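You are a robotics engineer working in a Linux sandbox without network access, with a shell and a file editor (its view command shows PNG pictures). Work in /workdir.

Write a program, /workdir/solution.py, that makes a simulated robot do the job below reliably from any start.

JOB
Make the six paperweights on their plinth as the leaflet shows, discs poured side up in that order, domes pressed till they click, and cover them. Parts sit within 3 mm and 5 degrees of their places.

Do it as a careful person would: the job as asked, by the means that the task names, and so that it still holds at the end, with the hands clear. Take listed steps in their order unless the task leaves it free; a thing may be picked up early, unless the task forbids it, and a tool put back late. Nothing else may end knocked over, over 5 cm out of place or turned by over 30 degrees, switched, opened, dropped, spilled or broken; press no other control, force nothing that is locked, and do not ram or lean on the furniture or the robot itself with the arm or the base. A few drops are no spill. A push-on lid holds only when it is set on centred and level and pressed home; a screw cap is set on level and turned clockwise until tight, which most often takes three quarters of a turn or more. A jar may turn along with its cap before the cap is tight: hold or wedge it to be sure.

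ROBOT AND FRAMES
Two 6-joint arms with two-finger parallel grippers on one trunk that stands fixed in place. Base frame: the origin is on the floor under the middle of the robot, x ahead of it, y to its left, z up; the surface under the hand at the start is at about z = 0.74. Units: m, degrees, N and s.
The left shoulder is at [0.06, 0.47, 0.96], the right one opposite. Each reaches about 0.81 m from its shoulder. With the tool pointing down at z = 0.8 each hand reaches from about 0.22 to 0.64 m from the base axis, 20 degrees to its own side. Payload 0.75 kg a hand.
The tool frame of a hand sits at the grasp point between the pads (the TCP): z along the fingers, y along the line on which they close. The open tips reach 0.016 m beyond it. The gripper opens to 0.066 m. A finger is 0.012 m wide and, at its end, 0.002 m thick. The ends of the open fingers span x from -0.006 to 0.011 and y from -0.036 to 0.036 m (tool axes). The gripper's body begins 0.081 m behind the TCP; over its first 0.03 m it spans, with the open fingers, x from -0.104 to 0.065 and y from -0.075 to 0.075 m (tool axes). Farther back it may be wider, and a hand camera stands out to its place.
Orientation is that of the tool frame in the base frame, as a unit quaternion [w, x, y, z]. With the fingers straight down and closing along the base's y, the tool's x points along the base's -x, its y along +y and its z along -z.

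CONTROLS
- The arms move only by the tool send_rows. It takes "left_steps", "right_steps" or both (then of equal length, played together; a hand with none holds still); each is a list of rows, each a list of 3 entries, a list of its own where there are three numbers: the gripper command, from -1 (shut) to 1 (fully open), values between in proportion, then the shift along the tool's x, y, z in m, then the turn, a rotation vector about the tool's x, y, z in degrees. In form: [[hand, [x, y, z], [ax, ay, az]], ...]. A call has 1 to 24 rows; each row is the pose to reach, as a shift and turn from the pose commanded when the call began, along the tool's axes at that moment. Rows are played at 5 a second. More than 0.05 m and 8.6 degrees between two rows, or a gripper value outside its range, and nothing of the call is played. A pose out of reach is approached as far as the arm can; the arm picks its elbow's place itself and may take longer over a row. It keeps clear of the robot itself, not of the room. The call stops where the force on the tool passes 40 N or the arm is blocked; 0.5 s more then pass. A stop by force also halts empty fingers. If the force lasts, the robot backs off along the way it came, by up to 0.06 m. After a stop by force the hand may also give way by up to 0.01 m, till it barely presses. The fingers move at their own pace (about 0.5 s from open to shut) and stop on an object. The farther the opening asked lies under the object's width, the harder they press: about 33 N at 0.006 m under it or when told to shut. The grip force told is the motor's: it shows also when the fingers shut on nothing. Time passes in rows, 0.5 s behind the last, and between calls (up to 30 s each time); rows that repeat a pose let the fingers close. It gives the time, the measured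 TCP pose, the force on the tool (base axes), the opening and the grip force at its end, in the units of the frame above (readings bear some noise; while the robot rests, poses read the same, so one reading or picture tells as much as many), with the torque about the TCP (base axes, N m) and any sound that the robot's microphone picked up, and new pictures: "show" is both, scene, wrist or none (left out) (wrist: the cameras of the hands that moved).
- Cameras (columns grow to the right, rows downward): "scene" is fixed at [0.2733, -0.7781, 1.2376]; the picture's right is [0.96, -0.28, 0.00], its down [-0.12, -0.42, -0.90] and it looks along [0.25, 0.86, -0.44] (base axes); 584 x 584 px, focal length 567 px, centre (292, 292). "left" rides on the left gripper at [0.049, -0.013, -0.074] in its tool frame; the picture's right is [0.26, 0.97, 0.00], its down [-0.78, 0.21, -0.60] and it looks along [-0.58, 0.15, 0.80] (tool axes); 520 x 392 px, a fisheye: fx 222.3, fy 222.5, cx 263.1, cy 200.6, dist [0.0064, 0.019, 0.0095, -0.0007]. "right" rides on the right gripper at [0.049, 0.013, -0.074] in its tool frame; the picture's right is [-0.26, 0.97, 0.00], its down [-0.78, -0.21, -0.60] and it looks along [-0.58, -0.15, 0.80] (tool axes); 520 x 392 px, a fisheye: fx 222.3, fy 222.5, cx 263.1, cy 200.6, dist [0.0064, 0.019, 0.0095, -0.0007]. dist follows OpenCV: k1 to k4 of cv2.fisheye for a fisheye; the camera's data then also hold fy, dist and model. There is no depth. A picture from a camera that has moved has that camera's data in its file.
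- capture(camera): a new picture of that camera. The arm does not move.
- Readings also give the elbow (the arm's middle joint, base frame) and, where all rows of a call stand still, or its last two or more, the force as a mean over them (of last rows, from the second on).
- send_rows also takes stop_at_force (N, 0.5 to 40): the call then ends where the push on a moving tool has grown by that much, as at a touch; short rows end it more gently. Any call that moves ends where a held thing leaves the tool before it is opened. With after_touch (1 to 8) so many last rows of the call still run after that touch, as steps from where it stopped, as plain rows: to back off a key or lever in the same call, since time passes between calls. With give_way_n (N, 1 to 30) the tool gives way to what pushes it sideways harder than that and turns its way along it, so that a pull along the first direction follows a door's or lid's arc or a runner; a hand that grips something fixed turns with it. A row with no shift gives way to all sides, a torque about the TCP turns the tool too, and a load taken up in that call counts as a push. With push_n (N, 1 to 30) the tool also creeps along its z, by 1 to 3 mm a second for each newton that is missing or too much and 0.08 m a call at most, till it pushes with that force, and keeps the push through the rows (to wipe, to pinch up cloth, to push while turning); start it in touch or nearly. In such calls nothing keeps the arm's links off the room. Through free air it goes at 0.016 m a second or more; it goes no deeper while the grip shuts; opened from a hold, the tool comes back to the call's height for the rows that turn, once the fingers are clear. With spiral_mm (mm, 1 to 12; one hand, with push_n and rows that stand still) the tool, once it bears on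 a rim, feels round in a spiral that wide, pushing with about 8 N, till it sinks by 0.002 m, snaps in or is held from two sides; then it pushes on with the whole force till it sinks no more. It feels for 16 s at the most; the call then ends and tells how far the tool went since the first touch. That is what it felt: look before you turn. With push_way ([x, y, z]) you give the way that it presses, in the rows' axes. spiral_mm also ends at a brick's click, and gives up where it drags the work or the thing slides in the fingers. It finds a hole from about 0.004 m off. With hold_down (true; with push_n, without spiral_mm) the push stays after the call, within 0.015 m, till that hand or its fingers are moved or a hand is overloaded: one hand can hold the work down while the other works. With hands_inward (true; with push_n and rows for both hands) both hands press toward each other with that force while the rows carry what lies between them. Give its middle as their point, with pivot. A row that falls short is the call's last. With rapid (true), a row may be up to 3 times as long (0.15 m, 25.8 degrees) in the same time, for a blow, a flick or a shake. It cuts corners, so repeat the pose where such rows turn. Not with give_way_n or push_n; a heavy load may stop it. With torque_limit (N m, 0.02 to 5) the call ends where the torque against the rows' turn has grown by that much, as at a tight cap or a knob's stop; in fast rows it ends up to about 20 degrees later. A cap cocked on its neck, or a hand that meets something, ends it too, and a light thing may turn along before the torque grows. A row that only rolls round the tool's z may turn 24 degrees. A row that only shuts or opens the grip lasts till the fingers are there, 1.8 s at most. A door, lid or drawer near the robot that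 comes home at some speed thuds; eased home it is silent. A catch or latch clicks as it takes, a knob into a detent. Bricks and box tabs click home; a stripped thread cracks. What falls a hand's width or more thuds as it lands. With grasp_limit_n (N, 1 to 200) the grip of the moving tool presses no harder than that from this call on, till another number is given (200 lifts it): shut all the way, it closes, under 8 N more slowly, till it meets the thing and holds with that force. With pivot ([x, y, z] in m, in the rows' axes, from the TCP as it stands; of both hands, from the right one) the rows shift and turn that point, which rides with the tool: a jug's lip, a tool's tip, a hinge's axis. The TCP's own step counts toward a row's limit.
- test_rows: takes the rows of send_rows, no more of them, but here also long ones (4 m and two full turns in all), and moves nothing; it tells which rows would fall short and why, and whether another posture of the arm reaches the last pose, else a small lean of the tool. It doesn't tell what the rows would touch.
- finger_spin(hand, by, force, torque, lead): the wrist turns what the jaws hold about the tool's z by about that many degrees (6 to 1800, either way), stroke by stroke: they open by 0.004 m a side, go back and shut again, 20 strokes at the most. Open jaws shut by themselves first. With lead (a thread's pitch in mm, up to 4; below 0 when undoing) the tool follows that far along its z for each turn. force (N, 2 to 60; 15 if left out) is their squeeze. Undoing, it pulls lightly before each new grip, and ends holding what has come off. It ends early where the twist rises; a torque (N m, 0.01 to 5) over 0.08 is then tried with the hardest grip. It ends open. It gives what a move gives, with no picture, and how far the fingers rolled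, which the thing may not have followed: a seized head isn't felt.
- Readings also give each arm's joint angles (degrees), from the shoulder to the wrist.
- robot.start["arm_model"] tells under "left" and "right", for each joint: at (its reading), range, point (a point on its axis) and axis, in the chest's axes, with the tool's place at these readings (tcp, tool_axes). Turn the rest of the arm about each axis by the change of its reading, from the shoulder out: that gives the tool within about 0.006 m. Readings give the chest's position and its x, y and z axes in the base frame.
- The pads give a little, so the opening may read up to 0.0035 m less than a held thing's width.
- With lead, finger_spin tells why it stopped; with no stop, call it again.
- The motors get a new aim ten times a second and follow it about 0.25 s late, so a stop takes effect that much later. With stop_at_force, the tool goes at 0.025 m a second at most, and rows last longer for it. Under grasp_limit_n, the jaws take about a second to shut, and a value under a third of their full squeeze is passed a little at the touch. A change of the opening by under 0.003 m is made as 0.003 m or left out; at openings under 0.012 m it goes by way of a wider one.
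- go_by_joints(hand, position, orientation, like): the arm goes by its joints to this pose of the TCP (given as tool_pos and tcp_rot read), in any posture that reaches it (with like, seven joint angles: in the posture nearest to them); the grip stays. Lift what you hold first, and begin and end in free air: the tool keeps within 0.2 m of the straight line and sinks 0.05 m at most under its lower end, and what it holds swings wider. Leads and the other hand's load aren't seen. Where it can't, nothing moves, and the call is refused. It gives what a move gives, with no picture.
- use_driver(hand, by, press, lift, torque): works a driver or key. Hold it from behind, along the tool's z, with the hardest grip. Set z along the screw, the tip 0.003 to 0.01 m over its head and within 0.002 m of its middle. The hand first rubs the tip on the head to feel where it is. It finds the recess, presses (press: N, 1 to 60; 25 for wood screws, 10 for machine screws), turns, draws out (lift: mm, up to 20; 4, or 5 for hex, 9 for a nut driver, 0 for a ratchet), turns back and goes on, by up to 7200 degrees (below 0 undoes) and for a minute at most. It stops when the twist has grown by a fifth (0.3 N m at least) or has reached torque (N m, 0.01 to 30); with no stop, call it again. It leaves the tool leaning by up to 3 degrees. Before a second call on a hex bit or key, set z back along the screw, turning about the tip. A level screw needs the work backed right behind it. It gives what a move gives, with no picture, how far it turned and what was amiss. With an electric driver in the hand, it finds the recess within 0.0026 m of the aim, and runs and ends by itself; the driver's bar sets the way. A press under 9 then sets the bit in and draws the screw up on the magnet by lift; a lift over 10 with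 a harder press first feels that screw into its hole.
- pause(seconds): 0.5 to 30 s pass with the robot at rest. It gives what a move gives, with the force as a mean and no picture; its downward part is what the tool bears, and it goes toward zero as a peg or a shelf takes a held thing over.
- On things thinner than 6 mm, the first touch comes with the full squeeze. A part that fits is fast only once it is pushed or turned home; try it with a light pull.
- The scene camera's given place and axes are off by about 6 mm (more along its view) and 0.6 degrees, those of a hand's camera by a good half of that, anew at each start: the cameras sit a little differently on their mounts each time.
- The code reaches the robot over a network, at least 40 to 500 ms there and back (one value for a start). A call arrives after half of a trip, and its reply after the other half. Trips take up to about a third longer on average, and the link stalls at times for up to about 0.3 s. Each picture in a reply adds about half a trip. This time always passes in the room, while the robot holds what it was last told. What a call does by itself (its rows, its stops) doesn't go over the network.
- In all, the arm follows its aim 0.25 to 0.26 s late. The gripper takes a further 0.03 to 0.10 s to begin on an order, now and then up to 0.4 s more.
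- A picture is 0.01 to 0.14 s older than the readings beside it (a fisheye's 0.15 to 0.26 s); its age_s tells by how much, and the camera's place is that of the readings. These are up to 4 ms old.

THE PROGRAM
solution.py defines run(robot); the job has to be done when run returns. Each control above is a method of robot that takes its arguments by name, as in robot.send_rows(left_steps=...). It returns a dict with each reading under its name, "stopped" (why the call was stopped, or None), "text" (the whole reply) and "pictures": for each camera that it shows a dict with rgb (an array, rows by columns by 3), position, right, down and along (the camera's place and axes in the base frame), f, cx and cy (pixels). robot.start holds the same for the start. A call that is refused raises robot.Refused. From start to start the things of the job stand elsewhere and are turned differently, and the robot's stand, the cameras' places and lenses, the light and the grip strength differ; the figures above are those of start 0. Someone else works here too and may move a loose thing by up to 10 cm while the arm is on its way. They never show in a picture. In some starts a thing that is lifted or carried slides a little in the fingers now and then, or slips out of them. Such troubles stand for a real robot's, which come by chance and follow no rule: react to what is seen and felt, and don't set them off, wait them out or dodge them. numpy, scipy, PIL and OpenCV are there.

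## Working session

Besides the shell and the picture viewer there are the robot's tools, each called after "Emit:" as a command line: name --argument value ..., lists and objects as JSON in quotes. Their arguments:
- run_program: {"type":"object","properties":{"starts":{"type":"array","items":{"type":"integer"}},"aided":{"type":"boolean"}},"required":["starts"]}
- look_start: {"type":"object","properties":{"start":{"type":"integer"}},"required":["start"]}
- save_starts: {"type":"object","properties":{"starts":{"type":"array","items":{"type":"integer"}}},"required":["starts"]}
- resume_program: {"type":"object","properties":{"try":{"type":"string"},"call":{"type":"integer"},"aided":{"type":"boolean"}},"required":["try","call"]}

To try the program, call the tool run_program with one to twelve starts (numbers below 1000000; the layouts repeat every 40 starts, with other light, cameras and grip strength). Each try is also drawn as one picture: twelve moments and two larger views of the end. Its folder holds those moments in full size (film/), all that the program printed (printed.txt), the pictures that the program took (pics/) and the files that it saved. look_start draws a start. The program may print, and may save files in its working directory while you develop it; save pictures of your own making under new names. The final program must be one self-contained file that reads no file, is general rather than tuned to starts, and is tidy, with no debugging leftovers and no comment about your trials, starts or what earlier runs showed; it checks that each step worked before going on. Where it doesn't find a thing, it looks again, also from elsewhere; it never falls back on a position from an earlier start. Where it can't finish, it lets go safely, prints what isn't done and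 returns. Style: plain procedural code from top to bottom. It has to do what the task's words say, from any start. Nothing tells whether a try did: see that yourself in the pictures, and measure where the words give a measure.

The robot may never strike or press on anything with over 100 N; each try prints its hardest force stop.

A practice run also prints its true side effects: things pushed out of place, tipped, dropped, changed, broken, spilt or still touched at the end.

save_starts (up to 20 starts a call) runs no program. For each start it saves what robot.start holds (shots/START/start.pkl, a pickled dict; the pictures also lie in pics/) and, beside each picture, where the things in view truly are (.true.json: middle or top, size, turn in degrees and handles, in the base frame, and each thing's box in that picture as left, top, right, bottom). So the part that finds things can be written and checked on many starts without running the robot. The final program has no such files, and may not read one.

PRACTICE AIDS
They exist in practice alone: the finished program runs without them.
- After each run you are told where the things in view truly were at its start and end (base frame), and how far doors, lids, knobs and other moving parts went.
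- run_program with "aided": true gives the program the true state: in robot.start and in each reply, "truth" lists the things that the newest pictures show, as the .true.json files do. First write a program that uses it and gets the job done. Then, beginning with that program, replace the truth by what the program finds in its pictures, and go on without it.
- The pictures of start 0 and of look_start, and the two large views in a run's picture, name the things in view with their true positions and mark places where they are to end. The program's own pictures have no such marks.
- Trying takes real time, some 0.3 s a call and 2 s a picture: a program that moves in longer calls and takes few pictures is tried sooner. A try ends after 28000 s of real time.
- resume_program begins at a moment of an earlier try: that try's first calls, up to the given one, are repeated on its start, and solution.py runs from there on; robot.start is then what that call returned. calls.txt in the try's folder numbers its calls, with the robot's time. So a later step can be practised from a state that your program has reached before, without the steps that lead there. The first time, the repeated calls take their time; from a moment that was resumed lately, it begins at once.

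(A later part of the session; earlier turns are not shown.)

```bash
cd /workdir; cat src/h_parts_steps.py
```

```text
# ---------------------------------------------------------------- steps 2 to 4: taking a part

def is_placed(arm, job, fit):
    """Whether a fit lies where a part of its kind has been put already."""
    return any(flat_distance(fit['pos'], seat_of(arm, job, fit['kind'], colour)) < 0.02
               for colour, kinds in job['made'].items() if fit['kind'] in kinds)


def is_loose(arm, job, fit, name):
    """Whether a fit from close by shows a part with this name that has no place yet.

    Faint edges will do, but not on the plinth, whose recesses and speckles can look like a part.
    """
    margin = -0.07 if not is_on(arm['plinth'], fit['pos'], 0.015) else 0.07 * (name == 'setting')
    return fit['name'] == name and is_clear(fit, margin) and not is_placed(arm, job, fit)


def pick_out(robot, arm, job, kind, name, view, spot, start):
    """Of the parts that a picture shows about a spot, the one with this name that is best taken next, or None.

    That is a clear one near start. A faint one gets a closer look; places that misled before count against it.
    """
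    fits = find_parts(view, (spot + 0.04 * outward(arm, spot))[:2], kind, arm['plinth'])
    note('survey', name, [(p['name'], p['pos'] / MM, p['quality']) for p in fits if p['quality'] > 0.25])  #DBG
    for fit in fits:
        fit['misses'] = 2 * is_placed(arm, job, fit) + sum(flat_distance(fit['pos'], pos) < 0.015 for pos in job['mistaken'])
        distance = 0 if kind == 'disc' else flat_distance(fit['pos'], start)
        fit['cost'] = fit['misses'] + (not is_clear(fit)) + 3 * distance - 2 * min(fit['quality'], CLEAR[kind] + 0.08)
    parts = [fit for fit in fits if fit['name'] == name and fit['misses'] < 2 and fit['quality'] > CLEAR[kind] - 0.12
             and flat_distance(fit['pos'], arm['base']) < 0.76 and flat_distance(fit['pos'], spot) < 0.16]
    for part in sorted(parts, key=lambda fit: fit['cost'])[:3]:
        seen_at = part['pos']
        if part['quality'] < CLEAR[kind] + 0.06 or is_on(arm['plinth'], seen_at, 0.015):
            view = look_at(robot, arm, seen_at, 0.17, lean=8.0)
            part = measure_part(view, kind, seen_at, np.eye(3), 1.5 * part['doubt'], tries=30000, slack=3.5, thorough=True)
            note('closer', part['name'], part['pos'] / MM, part['quality'], tilt_of(part['rot']))  #DBG
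        if is_loose(arm, job, part, name):
            around = [fit['pos'] for fit in fits if fit['quality'] > 0.3 and flat_distance(fit['pos'], part['pos']) > 0.025]
            return dict(part, rot=part['rot'] if tilt_of(part['rot']) > 15 else np.eye(3), around=around)
        job['mistaken'].append(seen_at)
    return None


def find_part(robot, arm, job, kind, name):
    """Look for a loose part: where it was last seen, then all over this arm's side, then once more from other angles."""
    level, lost = RIMS[kind][3] - 0.01, job.pop('last seen', None)
    spots = [np.array([x, np.sign(arm['base'][1]) * y, level]) for x, y in SEARCH_SPOTS[kind] + WIDER_SEARCH]
    for distance, roll in ((0.26, 0.0), (0.21, 35.0)):
        if lost is not None:
            view = look_at(robot, arm, at_height(lost, level), distance, 4.0, roll, ahead=8.0)
            part = pick_out(robot, arm, job, kind, name, view, lost, lost)
            if part:
                return part
        for spot in spots:
            view = look_at(robot, arm, spot, distance, 8.0, roll, ahead=0.0)
            part = pick_out(robot, arm, job, kind, name, view, spot, arm['base'])
            if part:
                return part
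        job['mistaken'].clear()
    raise Failed(f'no loose {name} {"disc " * (kind == "disc")}was found')


def choose_grasp(arm, part, around, wanted_lean):
    """The tool's pose for taking a part: clear of its neighbours, near a wanted lean and, if the arm can, square to it."""
    axis = part['rot'][:, 2]
    for share, pitch in ((1.0, 18.0), (0.6, 13.0), (0.2, 13.0)):
        tilt, options = turn(-share * turn_of(levelling(axis))), []
        for roll in range(-90, 91, 15):
            for lean in range(-20, 65, 2):
                rot = tilt @ gripping(arm, part['pos'], roll, lean)
                slant = np.radians(tilt_of(-part['rot'].T @ rot))
                height = TIP_HEIGHT[part['kind']] + (3.5 * np.cos(slant) + 4.5 * np.sin(slant)) * MM
                pos = part['pos'] + axis * height - rot @ [PAD_X, 0, TIP - 3.5 * MM]
                tips = [pos + rot @ [PAD_X, side * (WIDTH[part['kind']] / 2 + 10 * MM), TIP] for side in (-1, 1)]
                if can_reach(arm, pos + MM * outward(arm, pos), rot, pitch):
                    crowding = sum(max(0, 0.033 - flat_distance(tip, other)) for tip in tips for other in around) / MM
                    banking = (abs(tips[0][2] - tips[1][2]) + abs((tips[0] - tips[1]) @ axis)) / MM
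                    options.append((abs(lean - wanted_lean) + 0.06 * abs(roll) + 3 * crowding + 1.5 * banking, pos, rot))
        if options:
            return min(options, key=lambda option: option[0])[1:]
    raise Setback(f'a {part["kind"]} is out of reach')


def neighbours(arm, job, part):
    """The middles of what may be in the fingers' way: other parts, the plinth's sides, and what they met before."""
    pos, rot = arm['plinth']
    places = [other['pos'] for other in parts_on(pos, rot, job['made']) if other['kind'] == 'setting'
              and flat_distance(other['pos'], part['pos']) > 0.012]
    if part['pos'][2] < PLATE_Z - 9 * MM:
        places += list(pos + box_edges(PLINTH_HALF - 0.012, 0, (9, 6))[:, :3] @ rot.T)
    return places + part.get('around', []) + job['in the way']


def take(robot, arm, job, part, wanted_lean):
    """Measure a part from close by and grip it by its sides."""
    kind, name, around = part['kind'], part['name'], neighbours(arm, job, part)
    for _ in range(4):
        job['last seen'] = part['pos']
        job['mistaken'].append(part['pos'])
        pos, rot = choose_grasp(arm, part, around, wanted_lean)
        above = within_reach(arm, pos + 0.03 * part['rot'][:, 2], rot)
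        view = view_of(robot, arm, travel(robot, arm, above, rot, 1.0, look=True))
        fit = measure_part(view, kind, part['pos'], part['rot'], part['doubt'], tries=30000, slack=3.2, thorough=True)
        note('hover', fit['name'], fit['quality'], fit['count'], (fit['pos'] - part['pos']) / MM, fit['pos'] / MM, 'tilt', tilt_of(fit['rot']), attitude(arm, pos, rot))  #DBG
        keep('hover', fit=fit)  #DBG
        if not is_loose(arm, job, fit, name):
            raise Setback(f'the {kind} is not where it was seen')
        job['mistaken'].pop()
        fit['rot'] = fit['rot'] if tilt_of(fit['rot']) > 5 else np.eye(3)
        shift = fit['pos'] - part['pos']
        settled = flat_distance(shift, UP) < 6 * MM and abs(shift[2]) < 12 * MM and tilt_of(part['rot'].T @ fit['rot']) < 5
        pos, part = pos + shift, dict(fit, doubt=fit['doubt'] / 2)
        if settled:
            break
    move(robot, arm, [(pos + 9 * MM * part['rot'][:, 2], rot)], grip_for(WIDTH[kind] + 14 * MM), stride=0.012)
    settle(robot, arm, np.zeros(3), pos, (2.0, 2.5, 1.0 if kind == 'disc' else 1.5))
    if tool_pose(arm)[0][2] > pos[2] + 2.8 * MM:
        job['in the way'] += [pos + rot @ [PAD_X, side * (WIDTH[kind] / 2 + 20 * MM), TIP] for side in (-1, 1)]
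        move(robot, arm, [(above, rot)], stride=0.012)
        raise Setback(f'the fingers do not get down beside the {kind}')
    set_opening(robot, arm, 0.0)
    now, axes = tool_pose(arm)
    note('shut', axes.T @ (now - pos) / MM, arm['opening'] / MM, 'plan', axes.T @ (part['pos'] - now) / MM)  #DBG
    if not -4.5 * MM < arm['opening'] - WIDTH[kind] < 2 * MM:
        set_opening(robot, arm, min(max(arm['opening'], WIDTH[kind]) + 10 * MM, FULL_OPENING))
        move(robot, arm, [(above, rot)], stride=0.012)
        raise Setback(f'the {kind} was not gripped')
    place, axis = np.array([part['pos'] - now, part['rot'][:, 2]]) @ axes * [1, 0, 1]      # the pads centre and square it
    arm['held'] = dict(kind=kind, pos=place, rot=turn([0, np.arctan2(axis[0], axis[2]), 0]), width=arm['opening'])
    arm['clicked'] = False


def held_pose(arm):
    pos, rot = tool_pose(arm)
    return pos + rot @ arm['held']['pos'], rot @ arm['held']['rot']


def let_go(robot, arm):
    """Open the fingers, no farther than needed, and draw them clear."""
    opening = min(arm['opening'] + (4 if arm['held']['kind'] == 'disc' else 10) * MM, FULL_OPENING)
    arm['held'] = None
    set_opening(robot, arm, opening)
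    pos, rot = tool_pose(arm)
    move(robot, arm, [(within_reach(arm, pos + 0.02 * UP, rot), rot)], stride=0.01)


def put_aside(robot, arm, job):
    """Set the held part down on the bare table near the arm, from where it can be taken with a better grip."""
    held, spot = arm['held'], np.array([0.32, np.sign(arm['base'][1]) * 0.32, TABLE_Z])
    lean = min((lean for lean in range(-10, 30) if can_reach(arm, spot + 0.02 * UP, gripping(arm, spot, 0, lean), 17.0)),
               key=lambda lean: tilt_of(gripping(arm, spot, 0, lean) @ held['rot']))
    rot = gripping(arm, spot, 0, lean)
    rim = WIDTH[held['kind']] / 2 * np.sin(np.radians(tilt_of(rot @ held['rot'])))
    pos = spot + rim * UP - rot @ held['pos']
    travel(robot, arm, pos + 0.012 * UP, rot)
    ease(robot, arm, np.zeros(3), pos - MM * UP, push=0 * UP)
    relax(robot, arm)
    job['last seen'] = spot
    let_go(robot, arm)


# ---------------------------------------------------------------- steps 2 to 4: placing it

def seat_of(arm, job, kind, colour):
    """Where the middle of a part's underside belongs."""
    pos, rot = arm['plinth']
    return pos + rot @ job['feet'].get(colour, slot_centre(colour)) + (SEAT_HEIGHT[kind] - RECESS_DEPTH) * UP


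def refit_plinth(view, arm, made):
    """Correct the plinth's pose, as this arm knows it, by a picture from close by."""
    fit = fit_plinth(view, *arm['plinth'], spread_of([0.5, 0.5, 0.8], [2.5, 2.5, 1.5]), made)
    note('   plinth', fit['quality'], fit['count'], (fit['pos'] - arm['plinth'][0]) / MM, 'tilt', tilt_of(fit['rot']))  #DBG
    DBG['plinth'] = fit  #DBG
    if fit['quality'] < 0.37 or fit['count'] < 30:
        raise PlinthMoved('the plinth is not where it was seen')
    arm['plinth'] = (fit['pos'], fit['rot'])


def fit_foot(view, arm, job, kind, colour):
    """Measure where in its recess a setting stands, be it empty or filled."""
    pos, rot = arm['plinth']
    others = [part for part in parts_on(pos, rot, job['made']) if part['colour'] != colour]
    foot = pos + rot @ slot_centre(colour) - RECESS_DEPTH * UP
    fit = fit_part(view, kind, foot, rot, spread_of([0, 0, 0], [1.2, 1.2, 0]), others, RECESS_DEPTH)
    job['feet'][colour] = at_height(rot.T @ (fit['pos'] - pos), 0)
    note('   foot', fit['quality'], fit['count'], (fit['pos'] - foot) / MM)  #DBG


def sight_seat(robot, arm, job, colour, reply):
    """Measure in one picture how the part sits in the fingers and where the plinth is. Gives the part's seat."""
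    view, kind = view_of(robot, arm, reply), arm['held']['kind']
    pos, rot = view['tool_pos'], view['tool_rot']
    fit = fit_part(view, kind, *held_pose(arm), spread_of([1, 5, 0], [2, 0.7, 2], rot), masked=False)
    if fit['quality'] < CLEAR[kind] + 0.05:
        fit = fit_part(view, kind, *held_pose(arm), spread_of([2, 15, 0], [4, 1, 4], rot), tries=24000, masked=False)
    note('   held', fit['quality'], fit['count'], rot.T @ (fit['pos'] - pos) / MM, 'tilt', np.degrees(turn_of(levelling(fit['rot'][:, 2]))) @ rot)  #DBG
    arm['held'].update(pos=rot.T @ (fit['pos'] - pos), rot=rot.T @ fit['rot'])
    view['free'] = free_pixels(view, arm['held'])
    refit_plinth(view, arm, job['made'])
    if kind == 'disc':
        fit_foot(view, arm, job, 'setting', colour)
    note('gap', kind, colour, (fit['pos'] - seat_of(arm, job, kind, colour)) @ yawed(bearing(arm, fit['pos'])) / MM)  #DBG
    keep('gap', fits=[fit, DBG['plinth']])  #DBG
    return seat_of(arm, job, kind, colour)


def carrying_pose(arm, point, tipping):
    """The tool's pose that holds the middle of the part's underside at a point, its near edge tipped down."""
    rot = gripping(arm, point)
    rot = turn(np.radians(tipping) * np.cross(outward(arm, point), UP)) @ levelling(rot @ arm['held']['rot'][:, 2]) @ rot
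    return point - rot @ arm['held']['pos'], rot


def choose_tipping(arm, seat):
    """Whether the held part's near or far edge goes first: the one that leaves the hand leaning just a little."""
    options = []
    for tipping in (TIPPING, -TIPPING):
        pos, rot = carrying_pose(arm, seat + 0.02 * UP, tipping)
        if can_reach(arm, pos, rot, 17.0) and can_reach(arm, pos - 0.02 * UP, rot, 17.0) and tilt_of(-rot) < 23:
            options.append((abs(attitude(arm, pos, rot)[1] - 7), tipping))
    if not options:
        raise BadGrip(f'the {arm["held"]["kind"]} needs another grip')
    return min(options)[1]


def insert(robot, arm, job, colour):
    """Land the tipped part a little off its seat, and slide it till its low edge meets the seat's wall."""
    kind = arm['held']['kind']
    mouth = MOUTH_HEIGHT[kind] - SEAT_HEIGHT[kind]
    seat = seat_of(arm, job, kind, colour)
    for _ in range(3):
        tipping = choose_tipping(arm, seat)
        way = outward(arm, seat) * np.sign(tipping) * (1 if kind == 'dome' else -1)
        reply = travel(robot, arm, *carrying_pose(arm, seat - 3 * MM * way + (mouth + 22 * MM) * UP, tipping), look=True)
        seat = sight_seat(robot, arm, job, colour, reply)
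        if choose_tipping(arm, seat) != tipping:
            continue
        start = seat - 3 * MM * way + (mouth + 8 * MM) * UP
        move(robot, arm, [carrying_pose(arm, start, tipping)], stride=0.006)
        settle(robot, arm, arm['held']['pos'], start, (2.0, 1.2, 3.0))
        note('start', tipping, attitude(arm, *tool_pose(arm)), (held_pose(arm)[0] - seat) @ yawed(bearing(arm, seat)) / MM)  #DBG
        ease(robot, arm, arm['held']['pos'], at_height(start, seat[2] + mouth - min(3, STROKES[kind][0][1]) * MM), push=0 * UP)
        for slide, sink in STROKES[kind]:
            ease(robot, arm, arm['held']['pos'], seat + slide * MM * way + (mouth - sink * MM) * UP, push=0 * UP)
            seat = sight_seat(robot, arm, job, colour, relax(robot, arm, look=True))
            pos, rot = held_pose(arm)
            along, middle = (pos - seat) @ way, seat[2] + mouth - pos[2]
            edge = middle + WIDTH[kind] / 2 * np.sin(np.radians(tilt_of(rot)))
            depth, (least_depth, least_along, slack) = middle if kind == 'dome' else edge, np.array(READY[kind]) * MM
            note('stroke', slide, 'along', (pos - seat) @ way / MM, 'off', flat_distance(pos, seat) / MM, 'depth', depth / MM, 'tilt', tilt_of(rot))  #DBG
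            if depth > least_depth and along > least_along and flat_distance(pos, seat) < slack:
                return
            if along > (slack if edge > 3.5 * MM else 2.5 * MM):
                break
    raise BadGrip(f'the {kind} does not go in')


def look_at_seat(robot, arm, job, kind, colour, roll):
    """Fit the part at a seat from a little aside. Gives the fit, and whether it sits level and at its depth."""
    seat = seat_of(arm, job, kind, colour)
    pos = seat + 0.062 * UP + 0.012 * outward(arm, seat)
    rot = pointing_down(arm, seat, roll, max(14, least_lean(arm, pos, roll)))
    view = view_of(robot, arm, travel(robot, arm, pos, rot, 1.0, look=True))
    made = dict(job['made'], **{colour: job['made'].get(colour, []) + [kind]})
    refit_plinth(view, arm, made)
    seat, rot = seat_of(arm, job, kind, colour), arm['plinth'][1]
    others = [part for part in parts_on(*arm['plinth'], made) if part['colour'] != colour]
    above, margin, aside, height, tilt = SEATED[kind]
    level = fit_part(view, kind, seat, rot, spread_of([0, 0, 0], [1.2, 1.2, 0.5]), others, above * MM)
    free = fit_part(view, kind, seat + 3 * MM * UP, rot, spread_of([7, 7, 0], [3, 3, 3]), others, above * MM, tries=24000)
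    fit = level if level['quality'] > max(free['quality'] - margin, CLEAR[kind]) else free
    fit.update(name=name_part(view, fit), doubt=2 * MM * unit(seat - view['pos']))
    seated = (is_clear(fit) and flat_distance(fit['pos'], seat) < aside * MM
              and fit['pos'][2] - seat[2] < height * MM and tilt_of(rot.T @ fit['rot']) < tilt)
    note('placed', seated, kind, colour, fit['name'], *[(f['quality'], f['count'], rot.T @ (f['pos'] - seat) / MM, tilt_of(rot.T @ f['rot'])) for f in (level, free)])  #DBG
    keep('placed', fits=[fit, DBG['plinth']])  #DBG
    if seated and kind != 'dome':
        fit_foot(view, arm, job, 'filled' if kind == 'disc' else kind, colour)
    return fit, seated


def touch_top(robot, arm, top):
    """Bring the shut fingertips down on a point."""
    rot = pointing_down(arm, top, 0, least_lean(arm, top + TIP * UP) + 3)
    move(robot, arm, [(top + 11.5 * MM * UP - rot @ FINGERTIPS, rot)], -1.0, stride=0.008)
    settle(robot, arm, FINGERTIPS, top + 6.5 * MM * UP, (1.5, 1.5, 3.0))
    return ease(robot, arm, FINGERTIPS, top - 1.5 * MM * UP, push=0 * UP)


def press_dome(robot, arm, dome):
    """Press on a dome's top, harder by steps, till it clicks."""
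    reply = touch_top(robot, arm, dome['pos'] + 22 * MM * dome['rot'][:, 2])
    for force in (6, 11, 16, 20, 24, 27):
        if arm['clicked'] or reply['stopped']:
            break
        reply = follow(robot, arm, [arm['joints']] * 4, push=-force * UP)
        note('press', force, (tool_pose(arm)[0] + tool_pose(arm)[1] @ FINGERTIPS - dome['pos']) @ yawed(bearing(arm, dome['pos'])) / MM, reply[arm['name'] + '_contact_force'])  #DBG
    follow(robot, arm, [arm['joints']] * 3, push=0 * UP)


def nudge_disc(robot, arm, disc, colour):
    """Slide a disc that has caught on its setting's rim toward the middle of the recess, with the fingertips on it."""
    pos, rot = arm['plinth']
    top = disc['pos'] + 7 * MM * disc['rot'][:, 2]
    shift = at_height(pos + rot @ slot_centre(colour) - disc['pos'], 0)
    touch_top(robot, arm, top)
    start = tool_pose(arm)[0]
    for beyond in (2, 5, 8):
        ease(robot, arm, FINGERTIPS, top + shift + beyond * MM * unit(shift) - 2 * MM * UP, push=0.5 * unit(shift))
        note('nudge', shift / MM, (tool_pose(arm)[0] - start) / MM, (tool_pose(arm)[0] + tool_pose(arm)[1] @ FINGERTIPS - top) / MM)  #DBG
        if (tool_pose(arm)[0] - start - shift) @ unit(shift) > 0:
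            break
    relax(robot, arm)


def finish_part(robot, arm, job, kind, colour):
    """See from several sides that a part sits in its place; press a dome home, and free a disc that has caught.

    Gives whether that is done, and else the part if it lies close by.
    """
    name = colour if kind == 'disc' else kind
    for looks, roll in enumerate((0, 30, -30, 0, 30, -30)):
        fit, seated = look_at_seat(robot, arm, job, kind, colour, roll)
        found = is_clear(fit) and fit['name'] == name
        if found and seated and kind == 'dome' and not arm['clicked']:
            press_dome(robot, arm, fit)
        if found and seated and (kind != 'dome' or arm['clicked']):
            return True, None
        if found and kind == 'disc' and looks > 0:
            nudge_disc(robot, arm, fit, colour)
        elif looks > 1:
            break
    return False, fit if found and kind != 'disc' else None


def add_part(robot, arm, job, kind, colour):
    """Fetch a part and put it in its place; after a setback, go on from how things then stand."""
    name = colour if kind == 'disc' else kind
    job['mistaken'], job['in the way'], trouble, at_seat, stray = [], [], None, False, None
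    for _ in range(14):
        note('=====', kind, colour)  #DBG
        keep('state', job=job, kind=kind, colour=colour, call=DBG['call'])  #DBG
        try:
            if isinstance(trouble, PlinthMoved):
                follow_plinth(robot, arm, job)
            if isinstance(trouble, BadGrip):
                put_aside(robot, arm, job)
            seat, trouble = seat_of(arm, job, kind, colour), None
            if not at_seat:
                if not arm['held']:
                    part, stray = stray or find_part(robot, arm, job, kind, name), None
                    take(robot, arm, job, part, max(0, least_lean(arm, seat + 0.015 * UP) - 6))
                insert(robot, arm, job, colour)
                at_seat = True
                let_go(robot, arm)
            done, stray = finish_part(robot, arm, job, kind, colour)
            if done:
                job['made'].setdefault(colour, []).append(kind)
                job.pop('last seen', None)
                return
            job['last seen'], at_seat = seat, False
        except Slipped as slip:
            note('SLIP', tool_pose(arm)[0] / MM)  #DBG
            trouble, job['last seen'] = slip, tool_pose(arm)[0]
            at_seat = flat_distance(job['last seen'], seat_of(arm, job, kind, colour)) < 0.02
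        except Setback as setback:
            note('SETBACK', setback)  #DBG
            trouble = setback
    raise Failed(f'the {kind} of the {colour} paperweight could not be placed')


def follow_plinth(robot, arm, job):
    """Find the plinth anew, and draw it back if it has left the place that both hands reach."""
    if arm['held'] and arm['held']['kind'] == 'knob':
        set_cover_aside(robot, arm, job)
    find_plinth(robot, arm, job)
    arm['plinth'] = job['plinth']
    if flat_distance(job['plinth'][0], plinth_goal(*job['plinth'])) > 0.025:
        if arm['held']:
            put_aside(robot, arm, job)
        bring_plinth(robot, job)
```

```bash
cd /workdir; cat src/g_plinth_steps.py src/i_cover.py src/j_run.py
```

```text
# ---------------------------------------------------------------- step 1: the plinth

def find_plinth(robot, arm, job):
    """Look for the plinth, first where it was last seen, then all over the table's middle."""
    spots = [job['plinth'][0]] if 'plinth' in job else []
    spots += [np.array([x, y, PLATE_Z]) for x, y in ((0.52, 0.02), (0.42, 0.0), (0.56, 0.1), (0.56, -0.1), (0.34, 0.0))]
    for spot in spots:
        view = look_at(robot, arm, spot, 0.31, lean=12.0)
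        if 'first_view' in arm and calibrate_eye(arm, [view, arm['first_view']]):
            del arm['first_view']
            view = view_of(robot, arm, view['reply'])
        fit = search_plinth(view, yaw_of(job['plinth'][1]) if 'plinth' in job else -90.0, job['made'])
        if fit:
            job['stand'] += 1
            record_sighting(arm, view, fit, job['stand'])
            job['plinth'] = calibrate_joints(arm)
            return
    raise Failed('the plinth was not found')


def sight_plinth(robot, arm, job, viewpoints):
    """Look at the plinth from several sides, to learn its place and the errors of the arm's joints."""
    for distance, lean, roll in viewpoints:
        pos, rot = job['plinth']
        view = look_at(robot, arm, pos, distance, lean, roll, ahead=12.0)
        spread = np.vstack([spread_of([2, 2, 2], [0, 0, 0]), spread_of([0, 0, 0], [5, 5, 5])])
        fit = fit_plinth(view, pos, rot, spread, job['made'])
        note('sight', fit['quality'], fit['count'], (fit['pos'] - pos) / MM)  #DBG
        if fit['quality'] > 0.45 and fit['count'] > 80 and flat_distance(fit['pos'], pos) < 0.02:
            record_sighting(arm, view, fit, job['stand'])
            job['plinth'] = calibrate_joints(arm)
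        else:
            find_plinth(robot, arm, job)


def choose_pinch(arm, pos, rot):
    """The tool's pose and the width for a pinch of the plate, nearly upright and in line with the pull, or None."""
    options = []
    for centre, yaw, width in BRIDGES:
        tip = pos + rot @ np.r_[centre, 0] * MM - UP * RECESS_DEPTH
        roll = wrapped(yaw_of(rot) + yaw - bearing(arm, tip), 180)
        for lean in range(0, 53, 2):
            axes = gripping(arm, tip, roll, lean)
            tcp = tip - axes @ [PAD_X + min(0.15 * lean, 5.0) * MM, 0, TIP]
            if can_reach(arm, tcp + 0.004 * outward(arm, tcp), axes, 14.0):
                cost = lean + 0.05 * abs(roll) + 0.2 * abs(tip[1] - pos[1]) / MM - 2 * width
                options.append((cost, tcp, axes, width * MM))
                break
    return min(options, key=lambda option: option[0])[1:] if options else None


def drag_path(shift, lean):
    """Steps that make up a shift of the plinth: straight back from between the boards, and sideways at the last.

    A hand that leans far draws it only part of the way.
    """
    if lean > 9:
        shift = np.array([max(shift[0], -0.1 if lean < 36 else -0.06), 0, 0])
    corner = np.array([min(0.0, shift[0] + 0.06), 0, 0])
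    return [step for a, b in ((0 * UP, corner), (corner, shift))
            for step in np.linspace(a, b, int(np.ceil(flat_distance(a, b) / 0.028)) + 1)[1:]]


def drag_plinth(robot, arm, job, goal):
    """Pinch the plinth and slide it toward a goal, with as much pull as keeps the hand on its path."""
    pos, rot = job['plinth']
    tcp, axes, width = choose_pinch(arm, pos, rot)
    view = view_of(robot, arm, travel(robot, arm, within_reach(arm, tcp + UP * 0.03, axes), axes, 1.0, look=True, height=0.86))
    fit = fit_plinth(view, pos, rot, spread_of([1, 1, 1], [3, 3, 2]), job['made'])
    note('pinch', fit['quality'], fit['count'], (fit['pos'] - pos) / MM, attitude(arm, tcp, axes), width)  #DBG
    if fit['quality'] < 0.4:
        return
    tcp = fit['pos'] + fit['rot'] @ rot.T @ (tcp - pos)
    move(robot, arm, [(tcp + UP * 0.012, axes)], grip_for(width + 0.024))
    move(robot, arm, [(tcp, axes)], stride=0.006, push=-2 * UP)
    set_opening(robot, arm, 0.0)
    start, pull = tool_pose(arm)[0], 4.5
    path = drag_path(at_height(goal - pos[:2], 0), tilt_of(-axes))
    for to in start + np.array(path + path[-1:]).reshape(-1, 3):
        if abs(arm['opening'] - width) < 6 * MM and flat_distance(to, tool_pose(arm)[0]) > 8 * MM:
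            way = unit(at_height(to - tool_pose(arm)[0], 0))
            move(robot, arm, [(to, axes)], stride=0.012, push=pull * way + UP)
            pull = float(np.clip(pull + 0.15 * (to - tool_pose(arm)[0]) @ way / MM, 0, 10))
            note('drag', (tool_pose(arm)[0] - start) / MM, pull, arm['opening'])  #DBG
    if arm['opening'] > width - 6 * MM:
        follow(robot, arm, [arm['joints']] * 3, push=0 * UP)
        set_opening(robot, arm, width + 0.018)
    now, axes = tool_pose(arm)
    job['plinth'] = (pos + at_height(now - start, 0), rot)
    move(robot, arm, [(within_reach(arm, now + UP * 0.04, axes), axes)], push=0 * UP)


def plinth_goal(pos, rot):
    """Where both hands reach all of the plinth: wholly on the table, and its recesses clear of the robot's stand."""
    on_table = TABLE_FROM + np.abs(rot[0, :2]) @ PLINTH_HALF
    off_stand = STAND_CLEARS + max((rot @ slot_centre(colour))[0] for colour in PLACES)
    return np.array([max(on_table, off_stand), np.clip(pos[1], -0.008, 0.012)])


def bring_plinth(robot, job):
    """Draw the plinth to the middle of the table's near side and calibrate both arms on it."""
    arm, other = job['arms']['left'], job['arms']['right']
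    park(robot, other)
    find_plinth(robot, arm, job)
    change = job['plinth'][0][1] < -0.015
    for attempt in range(10):
        if change:
            arm, other = other, arm
            park(robot, other)
            find_plinth(robot, arm, job)
        if len(arm['sightings']) < 3:
            sight_plinth(robot, arm, job, [(0.21, 0, 40), (0.21, 0, -40)])
        pos, rot = job['plinth']
        if flat_distance(pos, plinth_goal(pos, rot)) < 0.012 + 0.0016 * attempt:
            break
        change = choose_pinch(arm, pos, rot) is None
        if not change:
            drag_plinth(robot, arm, job, plinth_goal(pos, rot))
            find_plinth(robot, arm, job)
    else:
        raise Failed('the plinth could not be drawn within reach')
    job['plinth'] = (pos, rot if job['made'] else facing(rot, -90.0))
    job['stand'] += 1
    for hand in (arm, other):
        if hand is other:
            find_plinth(robot, hand, job)
        sight_plinth(robot, hand, job, [(0.19, 0, 55), (0.15, 0, 0), (0.19, 0, -55)])
        hand['plinth'] = job['plinth']
        park(robot, hand)


# ---------------------------------------------------------------- step 5: the cover

def fit_walls(view, pos, rot, spread, tries=12000):
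    """Fit the cover's upper edges, from the middle of its knob's underside. They show as faint steps in tint and shade."""
    edges = np.vstack([box_edges(COVER_HALF, COVER_HEIGHT - KNOB_Z, (70, 48)),
                       box_edges(COVER_HALF - COVER_WALL, COVER_HEIGHT - COVER_WALL - KNOB_Z, (24, 16))])
    image = np.dstack([70 * warmth(view['image']), 40 * np.log(view['image'].mean(2) + 8)]).astype(np.float32)
    return fit_edges(view, lambda *_: edges, pos, rot, spread, image, faint=0.6, tries=tries)


def measure_cover(robot, arm, pos, yaws):
    """Look down on the standing cover, and fit its knob and then its walls, trying each of the yaws."""
    view = look_at(robot, arm, pos, 0.16, lean=3.0, ahead=11.0)
    knob = measure_part(view, 'knob', pos, np.eye(3), 3 * MM * unit(pos - view['pos']))
    for tilt, tries in ((1.5, 6000), (8, 40000)):
        fits = [fit_walls(view, knob['pos'], yawed(yaw), spread_of([tilt, tilt, 4], [0.5, 0.5, 0.5]), tries) for yaw in yaws]
        walls = max(fits, key=lambda fit: fit['quality'] * (fit['count'] > 50))
        if walls['quality'] > 0.45:
            break
    note('cover', knob['name'], knob['quality'], knob['pos'] / MM, knob.get('tone'), yaw_of(walls['rot']), tilt_of(walls['rot']), walls['count'], [f['quality'] for f in fits])  #DBG
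    keep('fit', fits=[walls, knob])  #DBG
    if not is_clear(knob) or walls['quality'] < 0.4:
        raise Setback('the cover is not where it was seen')
    return dict(knob, pos=(knob['pos'] + walls['pos']) / 2, rot=walls['rot'], walls=walls['quality']), view


def sight_cover(robot, arm, reply):
    """Measure how the cover hangs in the fingers. Gives the picture."""
    view = view_of(robot, arm, reply)
    pos, rot = view['tool_pos'], view['tool_rot']
    knob = fit_part(view, 'knob', *held_pose(arm), spread_of([0, 0, 0], [1.5, 0.6, 1.5], rot), masked=False)
    walls = fit_walls(view, knob['pos'], knob['rot'], spread_of([0.7, 1.5, 1.0], [0.3, 0.3, 0.3], rot))
    if walls['quality'] < 0.45:
        walls = fit_walls(view, knob['pos'], knob['rot'], spread_of([3, 7, 5], [0.3, 0.3, 0.3], rot), tries=40000)
    note('   hangs', knob['quality'], walls['quality'], walls['count'], rot.T @ (knob['pos'] - pos) / MM, np.degrees(turn_of(knob['rot'].T @ walls['rot'])))  #DBG
    DBG['cover'] = [walls, knob]  #DBG
    keep('fit', fits=DBG['cover'])  #DBG
    arm['held'].update(pos=rot.T @ (knob['pos'] - pos), rot=rot.T @ (walls if walls['quality'] > 0.4 else knob)['rot'])
    return view


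def holding_pose(arm, pos, rot):
    """The tool's pose that puts what it holds at a pose."""
    axes = rot @ arm['held']['rot'].T
    return pos - axes @ arm['held']['pos'], axes


def cover_seat(arm, yaw):
    """The pose that the cover has on the plinth's ledge, in the turn nearer to a yaw."""
    pos, rot = arm['plinth']
    return pos + (KNOB_Z - LEDGE_DEPTH) * rot[:, 2], facing(rot, yaw)


def is_over_plate(arm, pos, rot, height):
    """Whether the cover's walls go round the plate, with no corner more than a height over the ledge."""
    seat, axes = cover_seat(arm, yaw_of(rot))
    corners = np.array([np.r_[(COVER_HALF - COVER_WALL) * (x, y), -KNOB_Z] for x in (-1, 1) for y in (-1, 1)])
    feet = (corners @ rot.T + pos - seat) @ axes
    note('   misfit', axes.T @ (pos - seat) / MM, np.degrees(turn_of(axes.T @ rot)), (PLATE_HALF - np.abs(feet[:, :2])).max() / MM, (feet[:, 2] + KNOB_Z) / MM)  #DBG
    return (PLATE_HALF - np.abs(feet[:, :2])).max() < 1.5 * MM and feet[:, 2].max() + KNOB_Z < height


def is_covered(view, arm, job, cover):
    """Whether a picture shows the standing cover down on the ledge. It counts as level unless a tilt fits better."""
    refit_plinth(view, arm, job['made'])
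    keep('fit', fits=[DBG['plinth']])  #DBG
    level = fit_walls(view, *cover_seat(arm, yaw_of(cover['rot'])), spread_of([0.2, 0.2, 0.6], [1.2, 1.2, 0.5]))
    note('level', level['quality'], cover['walls'])  #DBG
    return is_over_plate(arm, cover['pos'], (level if level['quality'] > cover['walls'] - 0.04 else cover)['rot'], 3.5 * MM)


def draw_cover_nearer(robot, arm, job):
    """Set the cover down a little nearer, where the hand can take it with less lean."""
    pos, rot = held_pose(arm)
    job['last seen'] = pos - 0.042 * unit(np.array([1.0, 0, 0]) + 0.5 * outward(arm, pos))
    move(robot, arm, [holding_pose(arm, place + 0.008 * UP, rot) for place in (pos, job['last seen'])], stride=0.012)
    ease(robot, arm, arm['held']['pos'], job['last seen'] - 2 * MM * UP, push=-COVER_WEIGHT * UP)
    let_go(robot, arm)


def set_cover_aside(robot, arm, job):
    """Take the cover back to where it stood, and let go of it there."""
    pos, rot = held_pose(arm)
    home, axes = job['cover stood']
    high = PLATE_Z + KNOB_Z + 0.046
    axes = facing(axes, yaw_of(rot) + bearing(arm, home) - bearing(arm, pos))
    move(robot, arm, [holding_pose(arm, at_height(pos, high), rot), holding_pose(arm, at_height(home, high), axes),
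                      holding_pose(arm, home + 0.008 * UP, axes)], stride=0.02)
    ease(robot, arm, arm['held']['pos'], home - 2 * MM * UP, push=-COVER_WEIGHT * UP)
    job['last seen'] = home
    let_go(robot, arm)


def carry_cover(robot, arm, job):
    """Lift the cover, draw it in, and take it over the plinth, keeping it level."""
    pos, rot = held_pose(arm)
    seat, axes = cover_seat(arm, yaw_of(rot) + bearing(arm, arm['plinth'][0]) - bearing(arm, pos))
    if flat_distance(pos, seat) < 8 * MM and abs(yaw_of(rot.T @ axes)) < 4:
        return
    high, rot = seat[2] + 0.056, levelling(rot[:, 2]) @ rot
    inside = at_height(pos, high) - max(0.0, flat_distance(pos, arm['base']) - 0.6) * outward(arm, pos)
    lifted, tool = holding_pose(arm, at_height(pos, high if flat_distance(pos, seat) < 0.3 else min(high, pos[2] + 0.018)), rot)
    move(robot, arm, [(within_reach(arm, lifted, tool), tool), holding_pose(arm, inside, rot)], stride=0.015)
    sight_cover_seat(robot, arm, job, move(robot, arm, [holding_pose(arm, at_height(seat, high), axes)], look=True, stride=0.02))


def sight_cover_seat(robot, arm, job, reply):
    """Measure the held cover and the plinth under it in one picture. Gives the cover's seat."""
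    refit_plinth(sight_cover(robot, arm, reply), arm, job['made'])
    keep('fit', fits=DBG['cover'] + [DBG['plinth']])  #DBG
    return cover_seat(arm, yaw_of(held_pose(arm)[1]))


def lower_cover(robot, arm, job):
    """Line the cover up just over the plate and lower it; slide it to and fro if a wall comes to rest on the plate."""
    seat, axes = cover_seat(arm, yaw_of(held_pose(arm)[1]))
    for _ in range(4):
        for _ in range(4):
            reply = move(robot, arm, [holding_pose(arm, seat + (LEDGE_DEPTH + 8 * MM) * UP, axes)], look=True, stride=0.008)
            seat, axes = sight_cover_seat(robot, arm, job, reply)
            twist = np.degrees(turn_of(axes.T @ held_pose(arm)[1]))
            note('twist', twist, (held_pose(arm)[0] - seat) @ yawed(bearing(arm, seat)) / MM)  #DBG
            if abs(twist[2]) < 0.35 and np.hypot(*twist[:2]) < 1.0 and flat_distance(held_pose(arm)[0], seat) < 4 * MM:
                break
        foot = arm['held']['pos'] - KNOB_Z * arm['held']['rot'][:, 2]
        settle(robot, arm, foot, seat - KNOB_Z * axes[:, 2] + (LEDGE_DEPTH + 4.5 * MM) * UP, (0.9, 0.6, 2.0))
        way, beyond = outward(arm, seat), 0.7 * MM
        for _ in range(3):
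            to = seat - KNOB_Z * axes[:, 2] + (LEDGE_DEPTH - 5 * MM) * UP - beyond * way
            seat, axes = sight_cover_seat(robot, arm, job, ease(robot, arm, foot, to, look=True, push=0 * UP))
            pos, rot = held_pose(arm)
            beyond = np.clip((pos - KNOB_Z * rot[:, 2] - seat + KNOB_Z * axes[:, 2]) @ way, -2 * MM, 2 * MM)
            if is_over_plate(arm, pos, rot, LEDGE_DEPTH - 1.5 * MM):
                ease(robot, arm, foot, seat - KNOB_Z * axes[:, 2] - 2 * MM * UP - 0.7 * MM * way, push=-COVER_WEIGHT * UP)
                note('down', (held_pose(arm)[0] - seat) / MM)  #DBG
                return


def add_cover(robot, arm, job):
    """Set the cover on the plinth's ledge, and take it up again as long as it does not sit there."""
    job['mistaken'], job['in the way'], trouble, cover, drawn = [], [], None, None, False
    for _ in range(8):
        note('===== cover')  #DBG
        try:
            if isinstance(trouble, PlinthMoved):
                follow_plinth(robot, arm, job)
            trouble = None
            if not arm['held']:
                if cover is None:
                    knob = find_part(robot, arm, job, 'knob', 'knob')
                    job['mistaken'].append(knob['pos'])
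                    cover = measure_cover(robot, arm, knob['pos'], range(0, 180, 10))[0]
                    job['mistaken'].pop()
                knob, rot, cover = dict(cover, rot=np.eye(3)), cover['rot'], None
                take(robot, arm, job, knob, 0)
                arm['held']['rot'] = tool_pose(arm)[1].T @ rot
                if 'cover stood' not in job or flat_distance(held_pose(arm)[0], arm['plinth'][0]) > 0.25:
                    job['cover stood'] = held_pose(arm)
                if attitude(arm, *tool_pose(arm))[1] > 25 and not drawn:
                    draw_cover_nearer(robot, arm, job)
                    drawn = True
                    continue
                sight_cover(robot, arm, dict(pictures={}))
            carry_cover(robot, arm, job)
            lower_cover(robot, arm, job)
            job['last seen'], rot = held_pose(arm)
            let_go(robot, arm)
            cover, view = measure_cover(robot, arm, job['last seen'], [yaw_of(rot)])
            if is_covered(view, arm, job, cover):
                return
        except Setback as setback:
            note('SETBACK', setback)  #DBG
            trouble = setback
            if isinstance(setback, Slipped):
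                job['last seen'] = tool_pose(arm)[0]
    raise Failed('the cover does not sit on the plinth')


# ---------------------------------------------------------------- the job

def persist(step, *arguments):
    """Do a step, and do it anew after a setback."""
    for _ in range(3):
        try:
            return step(*arguments)
        except Setback as setback:
            note('SETBACK', setback)  #DBG
            trouble = setback
    raise Failed(str(trouble))


def withdraw(robot, arm, job):
    """Set down what the hand still holds, and take the hand clear of the work."""
    if arm['held'] and arm['held']['kind'] == 'knob':
        set_cover_aside(robot, arm, job)
    elif arm['held']:
        put_aside(robot, arm, job)
    park(robot, arm)


def run(robot):
    arms = {name: make_arm(robot.start, name) for name in ('left', 'right')}
    for name, arm in arms.items():
        arm['first_view'] = make_view(arm, robot.start['pictures'][name])
    job = dict(arms=arms, stand=0, made={}, feet={})
    parts = [(kind, colour) for kind in ('setting', 'disc', 'dome') for colour in PLACES]
    try:
        persist(bring_plinth, robot, job)
        for kind, colour in parts:
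            arm = arms['right' if kind == 'disc' else 'left']
            add_part(robot, arm, job, kind, colour)
            if all(kind in job['made'].get(other, []) for other in PLACES):
                persist(park, robot, arm)
        keep('state', job=job, kind='cover', colour='', call=DBG['call'])  #DBG
        add_cover(robot, arms['right'], job)
    except (Failed, robot.Refused) as reason:
        missing = [f'{colour} {kind}' for kind, colour in parts if kind not in job['made'].get(colour, [])]
        print(f'Stopped: {reason}. Not done: {", ".join(missing + ["cover"])}.')
    for arm in arms.values():
        try:
            persist(withdraw, robot, arm, job)
        except (Failed, robot.Refused) as reason:
            print(f'The {arm["name"]} hand is not clear: {reason}.')
```

```bash
cd /workdir; cat dev/exp27.py dev/an_flip.py dev/res.py dev/dbg.py dev/build.py dev/lib.py
```

```text
def swing(robot, arm, pos, rot, pitch):
    """Go to a pose by the joints, with the wrist pitched to the given side, which rows cannot pass to."""
    seed = arm['joints'] * [1, 1, 1, 0, 0, 0] + [0, 0, 0, 0, pitch, 0]
    arm['aim'] = solve_joints(arm, pos, rot, seed) - arm['errors']
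    note('swing', arm['aim'])
    anchor(robot, arm)


LEANS = {'dome': (-46, 62), 'setting': (-44, 62), 'disc': (-42, 58)}

def steep_grasp(arm, part, around, wanted_lean):
    lean = LEANS[part['kind']][0]
    rot = gripping(arm, part['pos'], -np.sign(arm['base'][1]) * 90 - bearing(arm, part['pos']), lean)
    slant = np.radians(-lean)
    height = TIP_HEIGHT[part['kind']] + (3.5 * np.cos(slant) + 4.5 * np.sin(slant)) * MM
    base = TABLE_Z + (0.0115 if part['kind'] == 'dome' else 0)
    return at_height(part['pos'], base + height) - rot @ [PAD_X, 0, TIP - 3.5 * MM], rot


def turn_over(robot, arm, job, lean, moving):
    held, spot = arm['held'], np.array([0.35, np.sign(arm['base'][1]) * 0.2, TABLE_Z])
    upright, rot = gripping(arm, spot), gripping(arm, spot, 0, LEANS[held['kind']][1])
    way, radius = outward(arm, spot), WIDTH[held['kind']] / 2
    pos = spot + radius * UP - rot @ [PAD_X, 0, TIP - 3.5 * MM]
    travel(robot, arm, pos + 0.08 * UP, upright)
    swing(robot, arm, pos + 0.08 * UP, rot, -60)
    r = move(robot, arm, [(pos + 0.006 * UP, rot)], look=True, stride=0.015)
    view_of(robot, arm, r)
    note('low', (tool_pose(arm)[0] - pos) / MM, arm['joints'], r[arm['name'] + '_contact_force'])
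    r = play(robot, arm, [arm['aim']] * 3, grasp_limit_n=5)
    for d, z in ((15, 4), (30, 7), (45, 9)):
        r = move(robot, arm, [(pos - z * MM * UP - d * MM * way, rot)], stride=0.005, push=-way, look=True)
        view_of(robot, arm, r)
        note('roll', (tool_pose(arm)[0] - pos) @ yawed(bearing(arm, spot)) / MM, arm['opening'] / MM, r[arm['name'] + '_contact_force'])
    arm['held'] = None
    view_of(robot, arm, set_opening(robot, arm, min(2 * radius + 0.016, FULL_OPENING), look=True, grasp_limit_n=200))
    view_of(robot, arm, move(robot, arm, [(pos + 0.08 * UP - 0.04 * way, rot)], look=True))
    swing(robot, arm, pos + 0.08 * UP, upright, 40)
    job['last seen'] = spot - 0.05 * way
    view_of(robot, arm, dict(pictures={}))


def run(robot):
    global choose_grasp
    job = resume(robot, RUN, CALL)
    arm = job['arms']['right' if KIND == 'disc' else 'left']
    job['mistaken'], job['in the way'] = [], []
    part = find_part(robot, arm, job, KIND, NAME)
    take(robot, arm, job, part, 0)
    put_aside(robot, arm, job)
    part = find_part(robot, arm, job, KIND, NAME)
    choose_grasp = steep_grasp
    take(robot, arm, job, part, -41)
    view_of(robot, arm, dict(pictures={}))
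    turn_over(robot, arm, job, 72, False)
    spot = job['last seen']
    look_at(robot, arm, spot, 0.26, 4.0, 0, ahead=8.0)
    look_at(robot, arm, spot, 0.17, 8.0)
    look_at(robot, arm, spot, 0.13, 0.0, ahead=22)
    look_at(robot, arm, spot, 0.13, -15.0, ahead=22)
    park(robot, arm)
exec(open('/workdir/dev/lib.py').read())
SHAPES['upturned dome']=dict(solids=[(21.6,0,10.5)],circles=[(21.6,0),(21.6,10.5),(19.2,10.5),(19.2,1.5),(17.35,0)],bore=19.2)
def pattern(view,fit,radius,z):
    xy=np.stack(np.meshgrid(*[np.arange(-20,21,1.5)]*2),-1).reshape(-1,2); xy=xy[np.hypot(*xy.T)<radius]
    pts=np.c_[xy,np.full(len(xy),z)]*MM@fit['rot'].T+fit['pos']; k=is_free(view,pts)
    c=sample(view['image'],project(view,pts))[0][k]; xy=xy[k]
    A=np.c_[np.ones(len(xy)),xy,xy**2,xy.prod(1)]
    r=c-A@np.linalg.lstsq(A,c,rcond=None)[0]
    return 100*np.abs(r).mean(0).max()/c.mean()
if __name__=='__main__':
  out=[]
  for d in sorted(glob.glob('/workdir/runs/03[2389]_*')+glob.glob('/workdir/runs/04*')+glob.glob('/workdir/runs/027_start11')):
    name=os.path.basename(d); V,K=load_run(name+'/'[:0]) if 0 else (None,None)
    V={};K=[]
    with open(d+'/views.pkl','rb') as f:
        while True:
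            try: e=pickle.load(f)
            except Exception: break
            if 'tag' in e: K.append(e)
            else: V[e['n']]=e
    for k in K:
        if k['tag'] in('hover','placed'):
            f=k.get('fit') or k['fits'][0]
            if not f['name'] or f['kind']=='knob' or (f['kind']!='disc' and k['tag']=='placed'): continue
            v=get_view(V[k['n']])
            if f['kind']=='disc': x=(pattern(v,f,12,7),)
            elif f['kind']=='setting': x=(pattern(v,f,17,15),)
            else:
                u=fit_part(v,'upturned dome',f['pos'],f['rot'],np.vstack([spread_of([8,8,0],[2,2,2]),np.r_[0,0,0,6*MM*unit(f['pos']-v['pos'])]]),tries=20000)
                x=(u['quality'],tilt_of(u['rot']),u['pos'][2]*1000,f['pos'][2]*1000)
            out.append((name,k['n'],f['kind'],k['tag'],f['quality'],*x))
  pickle.dump(out,open('/tmp/flip.pkl','wb'))
def resume(robot,name,call):
    with open('/workdir/runs/%s/views.pkl'%name,'rb') as f:
        while True:
            e=pickle.load(f)
            if e.get('tag')=='state' and e['call']==call: break
    DBG['call']=call; job=e['job']
    if 'arms' not in job: job['arms']=e['arms']
    for a in job['arms'].values(): read_arm(a,robot.start); a.setdefault('clicked',False)
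    if 'feet' not in job: job['feet']={c:at_height(m['setting'],0) for c,m in job['made'].items()}; job['made']={c:list(m) for c,m in job['made'].items()}
    return job

import pickle, os, time
np.set_printoptions(precision=2, suppress=True, linewidth=220)
DBG = dict(log=open('log.txt', 'w'), views=open('views.pkl', 'wb'), n=0, call=0, truth=[], tag='')
def fmt(x):
    if isinstance(x, (float, np.floating)): return '%.3g' % x if abs(x) < 1 else '%.1f' % x
    if isinstance(x, (tuple, list)): return '(' + ' '.join(fmt(y) for y in x) + ')'
    if isinstance(x, np.ndarray) and x.ndim == 1: return '[' + ' '.join('%.2f' % y if abs(y) < 10 else '%.1f' % y for y in x) + ']'
    return str(x)
def note(*a): print('c%d v%d' % (DBG['call'], DBG['n'] - 1), *[fmt(x) for x in a], file=DBG['log'], flush=True)
def trace(arm, reply):
    DBG['call'] += 1
    DBG['truth'] = reply.get('truth', DBG['truth'])
    extra = [l for l in reply['text'].split('\n') if not l.strip().startswith(('left', 'right', 'chest', 'clock', 'stops so far')) and l.strip() and 'picture' not in l and len(l) < 300]
    if reply['stopped'] or extra: note('REPLY', reply['stopped'], extra, reply[arm['name'] + '_contact_force'])
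def keep_view(arm, view, picture, reply):
    if DBG.get('last') is picture: DBG['n'] -= 1
    DBG['last'] = picture
    light = {k: v for k, v in arm.items() if k not in ('first_view', 'sightings')}
    pic = dict(picture, rgb=cv2.imencode('.png', picture['rgb'])[1])
    pickle.dump(dict(n=DBG['n'], call=DBG['call'], arm=light, picture=pic, truth=reply.get('truth'), clock=reply.get('clock')), DBG['views']); DBG['views'].flush()
    DBG['n'] += 1
def keep(tag, **things):
    pickle.dump(dict(tag=tag, n=DBG['n'] - 1, **things), DBG['views']); DBG['views'].flush()
# build.py [final | extra files...]: src/*.py -> solution.py
import sys,glob,re
src=''.join(open(f).read() for f in sorted(glob.glob('/workdir/src/*.py')))
if sys.argv[1:]==['final']:
    src=''.join(l for l in src.splitlines(True) if '#DBG' not in l)
else:
    src+=open('/workdir/dev/dbg.py').read()+''.join(open(f).read() for f in sys.argv[1:])
src=re.sub(r'\n{4,}','\n\n\n',src).rstrip()+'\n'
compile(src,'solution.py','exec'); open('/workdir/solution.py','w').write(src); print(src.count('\n'),'lines')
# offline loader: the program's sources as one namespace, and helpers to look at fits
import glob,pickle,json,sys,os,time
for _f in sorted(glob.glob('/workdir/src/*.py')): exec(compile(open(_f).read(),_f,'exec'))
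np.set_printoptions(precision=2,suppress=True,linewidth=200)
def old_run(name):
    return pickle.load(open(f'/workdir/runs/{name}/log.pkl','rb'))
def overlay(view,fits,S=3,box=None,text='',size=None):
    im=np.clip(view['image'],0,255).astype(np.uint8)
    px=[project(view,f['edges'][:,:3]@f['rot'].T+f['pos']) for f in fits if f and 'edges' in f]
    if box is None: box=(0,0,520,392)
    elif np.isscalar(box):
        c=((px[0].max(0)+px[0].min(0))/2).astype(int) if px else (260,196)
        x0=int(np.clip(c[0]-box,0,520-2*box)); y0=int(np.clip(c[1]-box,0,392-2*box)); box=(x0,y0,x0+2*box,y0+2*box)
    x0,y0,x1,y1=box
    im=cv2.resize(im[y0:y1,x0:x1],None,fx=S,fy=S,interpolation=cv2.INTER_CUBIC)
    for p,col in zip(px,[(255,0,0),(0,200,0),(0,80,255),(255,0,255),(0,255,255),(255,255,0)]*5):
        for u in (p-[x0,y0]+0.5)*S: cv2.circle(im,(int(u[0]),int(u[1])),1,col,-1)
    im=im[::-1,::-1].copy(); cv2.putText(im,str(text),(3,14),0,0.5,(0,255,255),1); return im
def sheet(ims,nc,out='/workdir/v/a.png'):
    h=max(i.shape[0] for i in ims); w=max(i.shape[1] for i in ims)
    ims=[np.pad(i,((0,h-i.shape[0]),(0,w-i.shape[1]),(0,0))) for i in ims]
    while len(ims)%nc: ims.append(ims[0]*0)
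    cv2.imwrite(out,np.vstack([np.hstack(ims[i:i+nc]) for i in range(0,len(ims),nc)])[:,:,::-1])
def note(*a): print(*a)
def keep(*a,**k): pass
def load_run(name):
    d=glob.glob(f'/workdir/runs/{name}*')[0]; V={}; K=[]
    with open(d+'/views.pkl','rb') as f:
        while True:
            try: e=pickle.load(f)
            except Exception: break
            if 'tag' in e: K.append(e)
            else: V[e['n']]=e
    return V,K
def get_view(e):
    v=make_view(e['arm'],dict(e['picture'],rgb=cv2.imdecode(e['picture']['rgb'],1))); v['truth']=e['truth']; v['arm']=e['arm']; return v
DBG={}
def sub(f,a,b):
    f='/workdir/src/'+f if not f.startswith('/') else f
    f=glob.glob(f+'*')[0]; s=open(f).read(); assert a in s,(f,a); open(f,'w').write(s.replace(a,b))
```

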